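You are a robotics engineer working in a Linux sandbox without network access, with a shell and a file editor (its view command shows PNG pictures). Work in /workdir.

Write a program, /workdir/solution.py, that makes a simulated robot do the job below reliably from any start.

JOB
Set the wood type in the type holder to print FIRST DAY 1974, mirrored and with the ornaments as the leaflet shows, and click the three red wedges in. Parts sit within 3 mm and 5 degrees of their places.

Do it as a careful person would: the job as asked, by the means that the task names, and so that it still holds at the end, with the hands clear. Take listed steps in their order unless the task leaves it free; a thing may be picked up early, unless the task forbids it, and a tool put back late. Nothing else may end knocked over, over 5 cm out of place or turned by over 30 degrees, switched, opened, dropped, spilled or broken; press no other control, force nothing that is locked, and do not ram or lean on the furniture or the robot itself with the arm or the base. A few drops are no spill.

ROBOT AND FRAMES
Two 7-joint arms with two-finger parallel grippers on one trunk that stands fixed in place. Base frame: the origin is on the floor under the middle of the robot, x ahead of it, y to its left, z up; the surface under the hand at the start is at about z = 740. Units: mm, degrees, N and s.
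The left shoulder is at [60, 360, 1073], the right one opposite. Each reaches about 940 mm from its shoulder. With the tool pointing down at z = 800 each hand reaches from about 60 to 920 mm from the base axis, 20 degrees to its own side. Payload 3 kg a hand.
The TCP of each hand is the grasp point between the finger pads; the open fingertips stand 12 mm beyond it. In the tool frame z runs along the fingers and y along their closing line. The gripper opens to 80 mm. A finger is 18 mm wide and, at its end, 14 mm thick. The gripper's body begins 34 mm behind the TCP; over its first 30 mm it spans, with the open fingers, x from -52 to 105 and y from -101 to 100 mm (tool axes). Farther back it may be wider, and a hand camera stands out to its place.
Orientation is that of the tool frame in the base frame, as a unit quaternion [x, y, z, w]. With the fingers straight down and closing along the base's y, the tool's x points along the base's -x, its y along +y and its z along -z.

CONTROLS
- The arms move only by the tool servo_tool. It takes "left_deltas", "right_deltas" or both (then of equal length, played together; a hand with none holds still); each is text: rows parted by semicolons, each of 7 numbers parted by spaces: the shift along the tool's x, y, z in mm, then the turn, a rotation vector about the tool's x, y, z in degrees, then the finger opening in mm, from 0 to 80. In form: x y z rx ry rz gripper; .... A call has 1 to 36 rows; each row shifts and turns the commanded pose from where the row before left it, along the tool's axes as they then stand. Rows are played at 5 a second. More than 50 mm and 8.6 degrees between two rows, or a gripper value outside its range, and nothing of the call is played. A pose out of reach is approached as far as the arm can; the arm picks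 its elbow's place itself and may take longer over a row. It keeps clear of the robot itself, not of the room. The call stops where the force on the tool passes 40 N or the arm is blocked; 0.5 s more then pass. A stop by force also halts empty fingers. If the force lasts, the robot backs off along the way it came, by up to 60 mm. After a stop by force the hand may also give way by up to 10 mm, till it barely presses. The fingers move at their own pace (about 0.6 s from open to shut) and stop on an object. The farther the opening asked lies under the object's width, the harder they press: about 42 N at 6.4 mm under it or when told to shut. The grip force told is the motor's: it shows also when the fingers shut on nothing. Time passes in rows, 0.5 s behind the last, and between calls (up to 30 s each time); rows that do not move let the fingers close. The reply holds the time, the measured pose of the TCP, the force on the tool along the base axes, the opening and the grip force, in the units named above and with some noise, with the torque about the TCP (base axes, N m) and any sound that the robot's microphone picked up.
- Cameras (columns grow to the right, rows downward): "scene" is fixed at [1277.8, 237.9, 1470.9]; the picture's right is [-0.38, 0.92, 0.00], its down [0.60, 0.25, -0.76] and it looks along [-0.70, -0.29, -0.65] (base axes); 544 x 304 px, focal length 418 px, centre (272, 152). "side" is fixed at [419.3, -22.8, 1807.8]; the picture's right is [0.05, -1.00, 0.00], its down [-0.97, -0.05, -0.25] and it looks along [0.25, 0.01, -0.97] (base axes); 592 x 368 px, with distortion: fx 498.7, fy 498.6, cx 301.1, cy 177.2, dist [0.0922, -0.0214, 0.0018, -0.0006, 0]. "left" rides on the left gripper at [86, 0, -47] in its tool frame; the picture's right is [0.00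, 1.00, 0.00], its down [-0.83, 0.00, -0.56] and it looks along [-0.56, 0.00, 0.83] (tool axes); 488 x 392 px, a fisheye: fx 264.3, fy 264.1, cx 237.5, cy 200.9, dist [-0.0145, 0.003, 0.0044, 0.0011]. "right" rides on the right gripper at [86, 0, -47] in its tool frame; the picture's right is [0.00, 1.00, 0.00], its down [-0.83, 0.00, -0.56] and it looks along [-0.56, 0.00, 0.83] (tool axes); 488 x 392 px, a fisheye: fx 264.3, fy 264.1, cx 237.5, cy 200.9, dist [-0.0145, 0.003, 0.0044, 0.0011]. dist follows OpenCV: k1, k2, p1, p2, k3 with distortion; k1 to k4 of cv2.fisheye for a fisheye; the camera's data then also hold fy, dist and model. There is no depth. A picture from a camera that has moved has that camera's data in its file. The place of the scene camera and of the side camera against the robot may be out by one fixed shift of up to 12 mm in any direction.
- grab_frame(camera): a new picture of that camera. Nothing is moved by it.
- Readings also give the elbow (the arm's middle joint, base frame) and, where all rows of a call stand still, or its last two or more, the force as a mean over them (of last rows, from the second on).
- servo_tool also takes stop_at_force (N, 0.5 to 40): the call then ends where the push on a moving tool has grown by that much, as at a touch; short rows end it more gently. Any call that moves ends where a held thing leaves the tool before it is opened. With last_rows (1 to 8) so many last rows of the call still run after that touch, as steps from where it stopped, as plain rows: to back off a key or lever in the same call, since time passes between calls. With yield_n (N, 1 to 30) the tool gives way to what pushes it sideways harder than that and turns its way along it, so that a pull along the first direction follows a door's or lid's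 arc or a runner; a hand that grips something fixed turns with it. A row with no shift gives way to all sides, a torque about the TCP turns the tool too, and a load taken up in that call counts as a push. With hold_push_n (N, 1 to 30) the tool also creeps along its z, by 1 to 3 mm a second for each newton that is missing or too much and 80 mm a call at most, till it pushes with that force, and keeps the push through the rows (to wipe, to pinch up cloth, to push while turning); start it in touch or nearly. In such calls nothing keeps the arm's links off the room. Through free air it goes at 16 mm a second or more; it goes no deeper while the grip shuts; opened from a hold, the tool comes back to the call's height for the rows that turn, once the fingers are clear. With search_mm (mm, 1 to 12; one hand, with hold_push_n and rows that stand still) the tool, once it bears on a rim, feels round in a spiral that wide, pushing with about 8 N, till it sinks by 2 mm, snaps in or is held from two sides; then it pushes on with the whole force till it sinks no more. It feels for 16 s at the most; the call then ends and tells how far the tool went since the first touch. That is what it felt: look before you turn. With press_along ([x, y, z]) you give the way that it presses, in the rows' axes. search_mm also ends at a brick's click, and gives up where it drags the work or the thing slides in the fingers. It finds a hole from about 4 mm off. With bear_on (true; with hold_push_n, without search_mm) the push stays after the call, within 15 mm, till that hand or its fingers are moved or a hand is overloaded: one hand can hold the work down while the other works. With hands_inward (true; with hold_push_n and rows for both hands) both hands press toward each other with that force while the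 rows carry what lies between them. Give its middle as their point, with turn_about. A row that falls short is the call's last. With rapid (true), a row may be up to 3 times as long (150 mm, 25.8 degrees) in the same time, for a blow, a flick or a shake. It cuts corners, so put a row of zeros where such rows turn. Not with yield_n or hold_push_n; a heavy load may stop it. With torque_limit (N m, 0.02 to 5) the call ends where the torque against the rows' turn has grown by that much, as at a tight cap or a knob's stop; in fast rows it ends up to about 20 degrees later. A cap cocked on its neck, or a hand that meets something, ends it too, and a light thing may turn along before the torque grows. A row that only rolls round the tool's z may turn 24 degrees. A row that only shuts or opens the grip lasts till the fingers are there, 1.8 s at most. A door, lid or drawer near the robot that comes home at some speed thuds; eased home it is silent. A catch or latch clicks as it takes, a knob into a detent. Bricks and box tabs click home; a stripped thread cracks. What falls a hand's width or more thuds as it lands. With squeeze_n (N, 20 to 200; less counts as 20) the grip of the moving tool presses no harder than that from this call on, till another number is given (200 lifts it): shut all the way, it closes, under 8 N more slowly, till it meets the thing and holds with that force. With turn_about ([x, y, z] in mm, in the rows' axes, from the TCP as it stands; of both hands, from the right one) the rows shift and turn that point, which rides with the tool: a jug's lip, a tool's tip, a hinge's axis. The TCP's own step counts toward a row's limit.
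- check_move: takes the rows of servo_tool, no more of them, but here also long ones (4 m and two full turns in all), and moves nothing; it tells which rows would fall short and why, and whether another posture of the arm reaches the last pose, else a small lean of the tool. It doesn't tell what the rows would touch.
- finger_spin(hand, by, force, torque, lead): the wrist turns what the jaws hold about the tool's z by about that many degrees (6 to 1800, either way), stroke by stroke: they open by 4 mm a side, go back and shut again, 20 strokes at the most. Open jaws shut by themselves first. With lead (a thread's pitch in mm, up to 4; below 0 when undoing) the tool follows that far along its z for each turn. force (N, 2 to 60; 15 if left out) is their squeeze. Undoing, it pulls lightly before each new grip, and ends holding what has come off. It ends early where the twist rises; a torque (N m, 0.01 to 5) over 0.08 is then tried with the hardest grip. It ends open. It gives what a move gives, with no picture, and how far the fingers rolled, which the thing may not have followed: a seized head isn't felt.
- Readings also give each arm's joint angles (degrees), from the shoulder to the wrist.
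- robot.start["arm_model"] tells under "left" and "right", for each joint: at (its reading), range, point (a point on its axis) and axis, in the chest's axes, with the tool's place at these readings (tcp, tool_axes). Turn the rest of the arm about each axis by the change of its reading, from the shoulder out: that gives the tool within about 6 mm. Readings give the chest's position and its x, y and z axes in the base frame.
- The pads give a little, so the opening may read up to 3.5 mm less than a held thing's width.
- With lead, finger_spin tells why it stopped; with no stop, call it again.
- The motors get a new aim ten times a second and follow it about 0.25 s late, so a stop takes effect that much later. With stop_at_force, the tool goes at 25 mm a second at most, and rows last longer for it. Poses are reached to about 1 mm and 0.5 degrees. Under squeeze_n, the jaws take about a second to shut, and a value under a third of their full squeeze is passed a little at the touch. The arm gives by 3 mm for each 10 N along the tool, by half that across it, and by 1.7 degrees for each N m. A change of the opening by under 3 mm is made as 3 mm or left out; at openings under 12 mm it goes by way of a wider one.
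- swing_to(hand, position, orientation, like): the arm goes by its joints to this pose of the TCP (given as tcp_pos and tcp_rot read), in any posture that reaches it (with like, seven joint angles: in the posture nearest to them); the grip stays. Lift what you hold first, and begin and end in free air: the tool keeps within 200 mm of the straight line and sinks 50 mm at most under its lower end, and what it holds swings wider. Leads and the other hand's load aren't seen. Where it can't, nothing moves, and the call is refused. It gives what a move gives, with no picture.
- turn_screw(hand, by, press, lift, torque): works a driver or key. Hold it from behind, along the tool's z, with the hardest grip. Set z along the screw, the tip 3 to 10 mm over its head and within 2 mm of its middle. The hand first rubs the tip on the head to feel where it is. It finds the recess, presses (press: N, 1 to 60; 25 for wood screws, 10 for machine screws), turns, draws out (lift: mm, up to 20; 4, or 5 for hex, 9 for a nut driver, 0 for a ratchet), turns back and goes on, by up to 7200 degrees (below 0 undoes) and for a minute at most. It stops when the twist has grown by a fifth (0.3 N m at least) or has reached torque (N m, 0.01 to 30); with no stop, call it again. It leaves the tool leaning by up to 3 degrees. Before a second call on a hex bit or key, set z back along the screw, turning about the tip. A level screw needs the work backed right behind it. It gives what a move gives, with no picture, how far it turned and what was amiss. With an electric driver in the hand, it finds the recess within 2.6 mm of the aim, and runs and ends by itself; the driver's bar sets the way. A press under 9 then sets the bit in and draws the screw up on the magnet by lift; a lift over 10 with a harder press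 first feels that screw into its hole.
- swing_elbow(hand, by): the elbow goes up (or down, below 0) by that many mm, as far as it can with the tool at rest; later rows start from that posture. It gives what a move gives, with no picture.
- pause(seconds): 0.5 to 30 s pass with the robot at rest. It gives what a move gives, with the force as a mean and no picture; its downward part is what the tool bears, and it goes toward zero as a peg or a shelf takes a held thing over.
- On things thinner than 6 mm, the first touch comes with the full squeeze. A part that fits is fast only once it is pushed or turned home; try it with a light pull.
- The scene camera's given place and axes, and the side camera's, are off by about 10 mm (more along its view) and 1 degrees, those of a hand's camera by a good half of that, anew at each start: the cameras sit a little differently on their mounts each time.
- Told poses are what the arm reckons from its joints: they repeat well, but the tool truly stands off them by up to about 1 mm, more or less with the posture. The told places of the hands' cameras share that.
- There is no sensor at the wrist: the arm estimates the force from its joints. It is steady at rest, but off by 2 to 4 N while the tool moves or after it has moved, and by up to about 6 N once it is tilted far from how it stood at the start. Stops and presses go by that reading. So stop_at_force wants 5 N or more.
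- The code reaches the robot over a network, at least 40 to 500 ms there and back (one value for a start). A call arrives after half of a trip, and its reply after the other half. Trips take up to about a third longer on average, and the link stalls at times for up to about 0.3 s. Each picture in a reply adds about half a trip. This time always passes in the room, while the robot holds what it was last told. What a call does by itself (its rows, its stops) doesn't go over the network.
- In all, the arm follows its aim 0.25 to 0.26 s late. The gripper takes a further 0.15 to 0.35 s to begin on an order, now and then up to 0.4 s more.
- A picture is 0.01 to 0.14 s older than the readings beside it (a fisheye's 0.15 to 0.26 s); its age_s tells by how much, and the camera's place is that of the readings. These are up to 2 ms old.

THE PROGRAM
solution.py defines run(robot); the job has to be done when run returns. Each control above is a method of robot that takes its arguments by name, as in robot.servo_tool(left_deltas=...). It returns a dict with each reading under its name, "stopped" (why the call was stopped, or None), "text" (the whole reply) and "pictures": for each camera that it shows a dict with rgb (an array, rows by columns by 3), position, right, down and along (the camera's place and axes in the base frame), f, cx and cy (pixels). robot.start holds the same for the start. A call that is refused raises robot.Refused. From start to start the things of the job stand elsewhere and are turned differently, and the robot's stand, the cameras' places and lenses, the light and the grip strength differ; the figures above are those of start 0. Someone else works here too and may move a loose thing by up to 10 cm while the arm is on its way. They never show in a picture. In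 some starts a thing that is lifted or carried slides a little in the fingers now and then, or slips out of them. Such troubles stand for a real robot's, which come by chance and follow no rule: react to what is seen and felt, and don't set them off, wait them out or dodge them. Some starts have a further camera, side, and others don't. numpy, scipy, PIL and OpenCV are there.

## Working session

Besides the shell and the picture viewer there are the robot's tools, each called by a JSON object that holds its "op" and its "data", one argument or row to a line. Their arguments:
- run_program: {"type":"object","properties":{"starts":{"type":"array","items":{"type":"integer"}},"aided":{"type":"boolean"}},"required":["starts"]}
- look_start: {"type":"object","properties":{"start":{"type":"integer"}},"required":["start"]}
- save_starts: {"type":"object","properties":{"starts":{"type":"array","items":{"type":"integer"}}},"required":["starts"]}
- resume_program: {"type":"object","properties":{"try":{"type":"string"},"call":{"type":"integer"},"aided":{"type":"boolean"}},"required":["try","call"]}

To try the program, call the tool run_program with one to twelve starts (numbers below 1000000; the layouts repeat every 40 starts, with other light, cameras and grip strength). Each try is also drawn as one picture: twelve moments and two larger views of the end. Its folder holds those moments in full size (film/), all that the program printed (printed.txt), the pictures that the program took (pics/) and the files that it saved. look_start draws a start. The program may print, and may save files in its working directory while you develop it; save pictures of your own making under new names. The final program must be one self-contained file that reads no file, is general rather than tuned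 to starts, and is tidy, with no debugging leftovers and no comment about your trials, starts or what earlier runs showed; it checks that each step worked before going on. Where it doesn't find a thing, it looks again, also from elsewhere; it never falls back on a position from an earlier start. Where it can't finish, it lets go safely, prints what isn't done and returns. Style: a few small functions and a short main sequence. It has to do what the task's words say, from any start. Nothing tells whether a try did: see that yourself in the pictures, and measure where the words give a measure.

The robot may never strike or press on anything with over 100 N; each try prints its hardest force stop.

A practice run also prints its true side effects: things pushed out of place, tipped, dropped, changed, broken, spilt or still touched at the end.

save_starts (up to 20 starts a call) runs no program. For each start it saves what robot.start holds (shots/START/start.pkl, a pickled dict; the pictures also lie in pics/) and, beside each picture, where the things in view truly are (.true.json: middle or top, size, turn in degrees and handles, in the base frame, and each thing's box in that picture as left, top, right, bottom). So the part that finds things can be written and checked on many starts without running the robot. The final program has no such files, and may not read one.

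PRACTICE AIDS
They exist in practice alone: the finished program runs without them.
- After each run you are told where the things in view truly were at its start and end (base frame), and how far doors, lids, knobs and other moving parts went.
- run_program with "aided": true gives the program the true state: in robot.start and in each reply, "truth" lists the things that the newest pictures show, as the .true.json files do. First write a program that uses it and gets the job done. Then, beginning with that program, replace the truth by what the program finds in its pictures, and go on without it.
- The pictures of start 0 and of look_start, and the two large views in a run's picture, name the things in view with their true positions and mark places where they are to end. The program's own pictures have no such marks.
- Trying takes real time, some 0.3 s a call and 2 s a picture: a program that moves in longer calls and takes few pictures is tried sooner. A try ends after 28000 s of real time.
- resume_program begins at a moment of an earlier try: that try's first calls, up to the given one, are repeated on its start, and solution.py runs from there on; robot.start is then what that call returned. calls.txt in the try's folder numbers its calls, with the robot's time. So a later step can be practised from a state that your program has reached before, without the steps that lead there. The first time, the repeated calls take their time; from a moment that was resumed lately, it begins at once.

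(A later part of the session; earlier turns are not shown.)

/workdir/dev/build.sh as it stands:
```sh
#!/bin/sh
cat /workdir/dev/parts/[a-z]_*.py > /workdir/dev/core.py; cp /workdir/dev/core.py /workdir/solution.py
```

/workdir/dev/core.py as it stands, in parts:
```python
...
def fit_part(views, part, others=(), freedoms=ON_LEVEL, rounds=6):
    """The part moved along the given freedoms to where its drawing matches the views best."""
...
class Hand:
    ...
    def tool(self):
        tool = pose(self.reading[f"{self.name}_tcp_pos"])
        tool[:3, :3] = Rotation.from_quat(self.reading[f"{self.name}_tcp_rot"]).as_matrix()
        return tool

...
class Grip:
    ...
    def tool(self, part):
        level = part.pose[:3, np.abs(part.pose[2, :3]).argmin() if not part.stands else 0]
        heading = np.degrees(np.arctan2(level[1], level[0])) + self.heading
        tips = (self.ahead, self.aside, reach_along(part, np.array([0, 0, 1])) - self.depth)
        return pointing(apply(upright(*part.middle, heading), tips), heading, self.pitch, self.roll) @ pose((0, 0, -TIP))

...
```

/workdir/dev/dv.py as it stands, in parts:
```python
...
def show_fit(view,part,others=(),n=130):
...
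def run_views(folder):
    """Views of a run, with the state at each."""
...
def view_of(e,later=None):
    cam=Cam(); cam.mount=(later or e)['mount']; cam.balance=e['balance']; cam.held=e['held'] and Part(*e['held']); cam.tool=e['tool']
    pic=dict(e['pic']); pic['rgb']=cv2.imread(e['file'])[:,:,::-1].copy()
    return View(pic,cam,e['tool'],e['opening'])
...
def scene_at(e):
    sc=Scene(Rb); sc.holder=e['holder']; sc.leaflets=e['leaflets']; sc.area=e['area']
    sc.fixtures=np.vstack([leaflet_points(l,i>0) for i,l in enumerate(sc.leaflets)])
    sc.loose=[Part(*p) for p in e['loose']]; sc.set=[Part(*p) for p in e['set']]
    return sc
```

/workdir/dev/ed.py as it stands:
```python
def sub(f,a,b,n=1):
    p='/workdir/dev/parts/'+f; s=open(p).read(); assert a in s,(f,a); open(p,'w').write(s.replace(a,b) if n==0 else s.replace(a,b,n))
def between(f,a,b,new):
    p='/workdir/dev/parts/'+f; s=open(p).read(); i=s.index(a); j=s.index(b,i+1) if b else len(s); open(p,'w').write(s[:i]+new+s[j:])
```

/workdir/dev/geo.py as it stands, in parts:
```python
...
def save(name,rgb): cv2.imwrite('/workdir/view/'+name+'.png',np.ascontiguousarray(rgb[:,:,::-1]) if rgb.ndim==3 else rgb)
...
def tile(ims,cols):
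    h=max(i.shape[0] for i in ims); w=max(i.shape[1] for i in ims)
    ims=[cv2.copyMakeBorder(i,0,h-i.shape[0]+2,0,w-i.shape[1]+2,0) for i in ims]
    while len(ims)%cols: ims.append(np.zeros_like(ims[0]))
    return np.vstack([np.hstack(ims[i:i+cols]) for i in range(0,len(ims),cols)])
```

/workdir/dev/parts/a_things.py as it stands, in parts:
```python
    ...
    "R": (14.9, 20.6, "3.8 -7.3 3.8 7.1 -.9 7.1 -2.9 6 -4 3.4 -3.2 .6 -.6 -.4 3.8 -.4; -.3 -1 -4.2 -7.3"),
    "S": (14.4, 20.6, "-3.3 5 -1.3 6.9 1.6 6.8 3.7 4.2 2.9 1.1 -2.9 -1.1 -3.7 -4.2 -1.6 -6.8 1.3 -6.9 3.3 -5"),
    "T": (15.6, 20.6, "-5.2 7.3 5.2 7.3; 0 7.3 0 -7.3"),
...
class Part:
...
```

```bash
cd /workdir/runs && grep -B1 -A3 "closed at" 021_start33/debug.txt | cut -c1-330 | head -60; grep -h "hold " 021_start*/debug.txt | cut -c1-120 | head -70
```

```text
 213   move l [604.07 168.12 784.09] hd 11 err [-2.87 -1.02 -0.49] w 19.6 F [-0.9  0.7 -0.5] t 147.30 {'stop_at_force': 5} ["stopped in row 11 (left hand): the force on the tool changed by as much as was asked; the commanded pose now lies on the row's line, as far along as the tool got"]
 213 closed at -0.00 holder z 761.83
 214   move l [599.53 166.79 783.6 ] hd 11 err [0.07 0.41 0.4 ] w 19.6 F [ 0.4 -0.5 -1.2] t 148.40  
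 214 free 1.56
 216   move l [599.6 167.2 784. ] hd 10 err [ 0.   0.1 -0.1] w 23.6 F [-0.2  0.1 -1. ] t 149.80  
--
 259   move l [591.61 165.62 783.19] hd 11 err [-2.61 -0.32  0.01] w 19.6 F [-2.3  0.3 -1.1] t 183.80 {'stop_at_force': 5} ["stopped in row 12 (left hand): the force on the tool changed by as much as was asked; the commanded pose now lies on the row's line, as far along as the tool got"]
 259 closed at 0.37 holder z 761.62
 261   move l [587.33 164.99 783.2 ] hd 10 err [ 1.07 -0.39  0.1 ] w 19.6 F [-0.6  0.2 -1.7] t 185.00  
 262   move l [587.43 164.42 783.3 ] hd 10 err [-0.73  0.58 -0.  ] w 19.6 F [-0.1 -0.2 -1.6] t 186.10  
 262 free 2.32
--
 304   move l [579.6  163.61 783.31] hd 10 err [-2.9  -1.11 -0.11] w 19.6 F [-2.7 -0.7 -1.6] t 215.50 {'stop_at_force': 5} ["stopped in row 11 (left hand): the force on the tool changed by as much as was asked; the commanded pose now lies on the row's line, as far along as the tool got"]
 304 closed at -0.06 holder z 761.83
 306   move l [575.03 162.19 783.2 ] hd 10 err [ 0.67 -0.19  0.3 ] w 19.6 F [-0.9 -0.2 -1.9] t 216.60  
 308   move l [575.08 161.89 783.5 ] hd 10 err [-0.18  0.51 -0.1 ] w 19.6 F [-0.6  0.1 -2.3] t 217.70  
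 308 free 1.79
--
 421   move r [564.54 160.3  782.62] hd 10 err [-2.64 -0.1   1.38] w 19.6 F [-2.8 -0.5  0.5] t 300.40 {'stop_at_force': 5} ["stopped in row 11 (right hand): the force on the tool changed by as much as was asked; the commanded pose now lies on the row's line, as far along as the tool got"]
 421 closed at 0.39 holder z 761.72
 423   move r [560.23 159.9  784.  ] hd 10 err [ 0.57 -0.2  -1.2 ] w 19.6 F [-1.1 -0.1 -0.4] t 301.50  
 423 free 1.17
 424   move r [560.8 159.7 782.8] hd 10 err [0. 0. 0.] w 23.6 F [-1.   0.  -0.4] t 302.80  
--
 471   move l [549.56 157.03 783.39] hd -170 err [-0.76 -0.33 -0.29] w 19.6 F [-3.8  0.6  0.4] t 337.10 {'stop_at_force': 5} 
 471 closed at 2.19 holder z 761.98
 473   move l [547.13 156.39 783.1 ] hd -170 err [ 1.27  0.31 -0.  ] w 19.6 F [-2.9 -0.6  0. ] t 338.30  
 476   move l [547.11 156.46 783.1 ] hd -170 err [ 0.69  0.24 -0.1 ] w 19.6 F [-1.2  0.6 -0.5] t 339.40  
 478   move l [547.1  156.57 783.  ] hd -170 err [-0.2  -0.17  0.1 ] w 19.6 F [-0.9  0.6 -0.8] t 340.60  
--
 516   move l [614.17 135.38 784.2 ] hd -169 err [-1.77 -0.48 -0.5 ] w 19.6 F [-2.   0.9  0.5] t 373.10 {'stop_at_force': 5} 
 516 closed at 1.17 holder z 761.94
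 518   move l [610.73 134.59 783.7 ] hd -170 err [1.57 0.31 0.  ] w 19.6 F [-0.4  0.9  0.4] t 374.20  
 519   move l [610.73 134.61 783.7 ] hd -170 err [ 0.27 -0.31 -0.3 ] w 19.6 F [0.2 0.7 0.3] t 375.30  
 519 free 1.49
--
 632   move r [598.26 132.05 783.59] hd 190 err [-2.26 -0.45 -0.29] w 19.6 F [-1.1 -0.3 -1.1] t 461.30 {'stop_at_force': 5} ["stopped in row 12 (right hand): the force on the tool changed by as much as was asked; the commanded pose now lies on the row's line, as far along as the tool got"]
 632 closed at 0.70 holder z 762.01
 634   move r [594.33 131.3  783.3 ] hd 190 err [ 0.17 -0.2  -0.1 ] w 19.6 F [-0.4  0.6 -1.7] t 462.40  
 634 free 1.57
 636   move r [594.5 131.1 783.2] hd 190 err [ 0.2 -0.2  0.2] w 23.4 F [ 0.1 -1.   0.5] t 463.70  
--
 694   move l [581.67 128.81 783.8 ] hd -169 err [-1.87 -0.11 -0.4 ] w 19.6 F [-0.7 -0.3  0. ] t 509.70 {'stop_at_force': 5} ["stopped in row 14 (left hand): the force on the tool changed by as much as was asked; the commanded pose now lies on the row's line, as far along as the tool got"]
 694 closed at 1.14 holder z 762.16
 696   move l [578.13 128.39 783.4 ] hd -169 err [1.07 0.11 0.1 ] w 19.6 F [0.8 0.  0. ] t 510.80  
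 697   move l [578.14 128.31 783.5 ] hd -169 err [ 0.06 -0.11 -0.4 ] w 19.6 F [ 0.2  1.  -0.2] t 512.00  
 697 free 1.66
--
 785   move l [558.17 124.71 783.72] hd 11 err [-1.77 -0.41 -0.62] w 19.6 F [-1.9 -0.9 -1.4] t 589.00 {'stop_at_force': 5} ["stopped in row 11 (left hand): the force on the tool changed by as much as was asked; the commanded pose now lies on the row's line, as far along as the tool got"]
 785 closed at 1.18 holder z 762.06
 787   move l [554.73 123.99 783.1 ] hd 11 err [0.47 0.21 0.1 ] w 19.6 F [-0.3  0.1 -1.7] t 590.10  
 787 free 1.20
 789   move l [555.2 124.2 783.2] hd 11 err [-0.1 -0.3  0. ] w 23.4 F [-0.6 -1.  -1.4] t 591.50  
--
 815   move l [624.34 102.54 782.8 ] hd 10 err [-3.24 -0.04  0.1 ] w 19.6 F [-1.5 -0.2 -0.7] t 616.70 {'stop_at_force': 5} ["stopped in row 10 (left hand): the force on the tool changed by as much as was asked; the commanded pose now lies on the row's line, as far along as the tool got"]
 815 closed at -0.20 holder z 761.84
 817   move l [619.43 102.19 782.9 ] hd 10 err [ 0.47 -0.29  0.1 ] w 19.6 F [-0.9 -0.4 -0.5] t 617.80  
 817 free 1.29
 818   move l [619.9 101.9 783. ] hd 10 err [0.  0.1 0. ] w 22.6 F [-1.6  0.1 -2.1] t 619.20  
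--
 188 hold F change [-0.42  0.26  0.  ] [-0.  0. -0.] misfit 0.05
 188 hold F change [-0.28  0.26 -0.28] [ 0.   -1.59 -0.  ] misfit 0.05
 217 hold F change [ 0.18  0.2  -0.  ] [ 0. -0. -0.] misfit 0.05
 217 hold F change [0.06 0.21 0.15] [ 0.  -2.6 -0. ] misfit 0.03
 297 hold I change [-3.16 -1.68 -0.  ] [-0. -0. -0.] misfit 0.15
 297 hold I change [-2.7   0.13 -0.33] [  5.82   1.82 -14.31] misfit 0.05
 304 hold I change [ 0.02 -0.03  0.  ] [-0. -0. -0.] misfit 0.05
 304 hold I change [ 1.29 -0.05 -1.06] [-0.   -0.51  0.  ] misfit 0.05
 333 hold I change [-0.5  0.3  0. ] [ 0.  0. -0.] misfit 0.05
 333 hold I change [ 0.06  0.28 -0.31] [-0.   -3.92 -0.  ] misfit 0.03
 379 hold R change [-0.5   0.13  0.  ] [-0. -0. -0.] misfit 0.03
 379 hold R change [-0.14  0.11 -0.56] [-0.  -2.4 -0. ] misfit 0.03
 411 hold R change [-0.18  0.14 -0.  ] [-0. -0. -0.] misfit 0.04
 411 hold R change [ 0.36  0.12 -0.5 ] [-0.   -2.03 -0.  ] misfit 0.03
 450 hold S change [0.16 0.28 0.  ] [0. 0. 0.] misfit 0.05
 450 hold S change [-0.61  0.3   0.58] [ 0.   -1.33 -0.  ] misfit 0.04
 488 hold T change [-1.18  0.12 -0.  ] [-0. -0.  0.] misfit 0.03
 488 hold T change [-2.21  0.17  0.82] [-0.    0.62  0.  ] misfit 0.03
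 534 hold D change [ 0.21  0.21 -0.  ] [-0. -0. -0.] misfit 0.03
 534 hold D change [ 0.35  0.23 -0.11] [-0.    0.09 -0.  ] misfit 0.03
 564 hold D change [-0.13  0.47  0.  ] [ 0. -0. -0.] misfit 0.09
 564 hold D change [-0.71  0.39  0.33] [-0.  -3.9 -0. ] misfit 0.08
 201 hold F change [0.35 0.23 0.  ] [-0.  0.  0.] misfit 0.16
 201 hold F change [-0.37  0.15  0.53] [-0.   -1.66  0.  ] misfit 0.16
 243 hold I change [-0.59  0.1   0.  ] [-0. -0.  0.] misfit 0.28
 243 hold I change [-1.02  0.03  0.77] [ 0.   -6.52 -0.  ] misfit 0.28
 288 hold R change [0.27 0.03 0.  ] [0. 0. 0.] misfit 0.23
 288 hold R change [-0.5   0.07  0.62] [-0.   -1.19  0.  ] misfit 0.22
 405 hold S change [-0.02  0.48 -0.  ] [-0. -0. -0.] misfit 0.28
 405 hold S change [-0.38  0.49  0.27] [-0.   -3.33 -0.  ] misfit 0.28
 458 hold T change [-0.61  0.28  0.  ] [ 0. -0. -0.] misfit 0.05
 458 hold T change [-0.9   0.32  0.2 ] [-0.   -0.44  0.  ] misfit 0.05
 506 hold D change [ 0.26  0.24 -0.  ] [-0. -0. -0.] misfit 0.04
 506 hold D change [ 0.72  0.27 -0.42] [ 0.   -0.42 -0.  ] misfit 0.04
 570 hold A change [ 4.77 -0.8   0.  ] [ 0. -0.  0.] misfit 0.23
 570 hold A change [2.77 0.47 2.29] [  8.42   0.86 -13.32] misfit 0.06
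 580 hold A change [-0.03 -0.02  0.  ] [ 0.  0. -0.] misfit 0.08
 580 hold A change [-0.04 -0.04 -0.01] [-0.   -0.55  0.  ] misfit 0.08
 613 hold A change [ 0.13  0.4  -0.  ] [0. 0. 0.] misfit 0.05
 613 hold A change [-0.26  0.43  0.26] [-0.   -1.22  0.  ] misfit 0.04
 670 hold Y change [-0.52  0.22  0.  ] [-0. -0.  0.] misfit 0.05
 670 hold Y change [-0.64  0.21  0.1 ] [-0.   -0.26 -0.  ] misfit 0.04
 770 hold horn change [ 0.7   0.27 -0.  ] [ 0. -0.  0.] misfit 0.21
 770 hold horn change [0.9  0.29 0.16] [-0.    1.98  0.  ] misfit 0.20
 807 hold star change [-0.38  0.33  0.  ] [-0. -0. -0.] misfit 0.07
 807 hold star change [-0.88  0.3   0.37] [ 0.  -0.4  0. ] misfit 0.06
 843 hold 1 change [-1.05  0.42  0.  ] [0. 0. 0.] misfit 0.06
 843 hold 1 change [-0.91  0.42 -0.1 ] [ 0.   -2.33  0.  ] misfit 0.05
 979 hold 9 change [-1.37  0.18  0.  ] [-0.  0.  0.] misfit 0.13
 979 hold 9 change [-0.23  0.32 -0.79] [-0.    1.62  0.  ] misfit 0.13
1002 hold 9 change [0.   0.34 0.  ] [-0.  0.  0.] misfit 0.04
1002 hold 9 change [ 0.51  0.36 -0.49] [-0.   -2.32  0.  ] misfit 0.03
1036 hold 7 change [-0.53  0.14  0.  ] [ 0.  0. -0.] misfit 0.09
1036 hold 7 change [-1.67  0.01  0.83] [-0.   -0.81  0.  ] misfit 0.08
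1074 hold 4 change [-0.66  0.41  0.  ] [-0.  0. -0.] misfit 0.08
1074 hold 4 change [-1.55  0.24  0.19] [-0.  -1.6 -0. ] misfit 0.08
1104 hold star change [0.06 0.22 0.  ] [-0. -0.  0.] misfit 0.07
1104 hold star change [0.43 0.3  0.06] [-0.    1.21 -0.  ] misfit 0.06
1140 hold waves change [0.26 0.15 0.  ] [-0. -0.  0.] misfit 0.16
1140 hold waves change [0.77 0.17 0.06] [-0.    2.56  0.  ] misfit 0.14
1168 hold wedge change [-0.34  0.2   0.  ] [-0.  0. -0.] misfit 0.06
1168 hold wedge change [-1.08  0.1   0.57] [-0.   -0.54 -0.  ] misfit 0.06
1201 hold wedge change [-0.4   0.31  0.  ] [-0. -0.  0.] misfit 0.09
1201 hold wedge change [-0.86  0.33  0.33] [-0.   -1.98  0.  ] misfit 0.09
1233 hold wedge change [-0.48  0.11 -0.  ] [ 0. -0.  0.] misfit 0.07
1233 hold wedge change [-1.8  -0.06  1.03] [ 0.   -0.39 -0.  ] misfit 0.06
```

```bash
cd /workdir/dev && python3 - <<'E'
from ed import *
sub('a_things.py','''"-3.3 5 -1.3 6.9 1.6 6.8 3.7 4.2 2.9 1.1 -2.9 -1.1 -3.7 -4.2 -1.6 -6.8 1.3 -6.9 3.3 -5"''','''"-3.5 4.9 -1.2 6.9 2.2 6.5 3.8 3.7 2.8 1 -2.8 -1 -3.8 -3.7 -2.2 -6.5 1.2 -6.9 3.5 -4.9"''')
E
sh build.sh; cat > t55.py <<'E'
from dv import *
L=run_views('/workdir/runs/'+sys.argv[1]); ims=[]; ims2=[]
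for e in L:
    if e['held']:
        sc=scene_at(e); v=view_of(e); p=Part(e['held'][0],v.tool@e['held'][1])
        ax=v.tool[:3,:3].T; f=fit_part([v],p,sc.known,np.c_[ax,ax*0][:2])
        ims.append(show_fit(v,f,sc.known,125))
        if f.misfit>.2: ims2.append(np.asarray(v.picture['rgb']))
save('a',tile(ims,10)); 
if ims2: save('b',tile(ims2[:4],2))
E
python3 t55.py 021_start33
```

```text
(no output)
```

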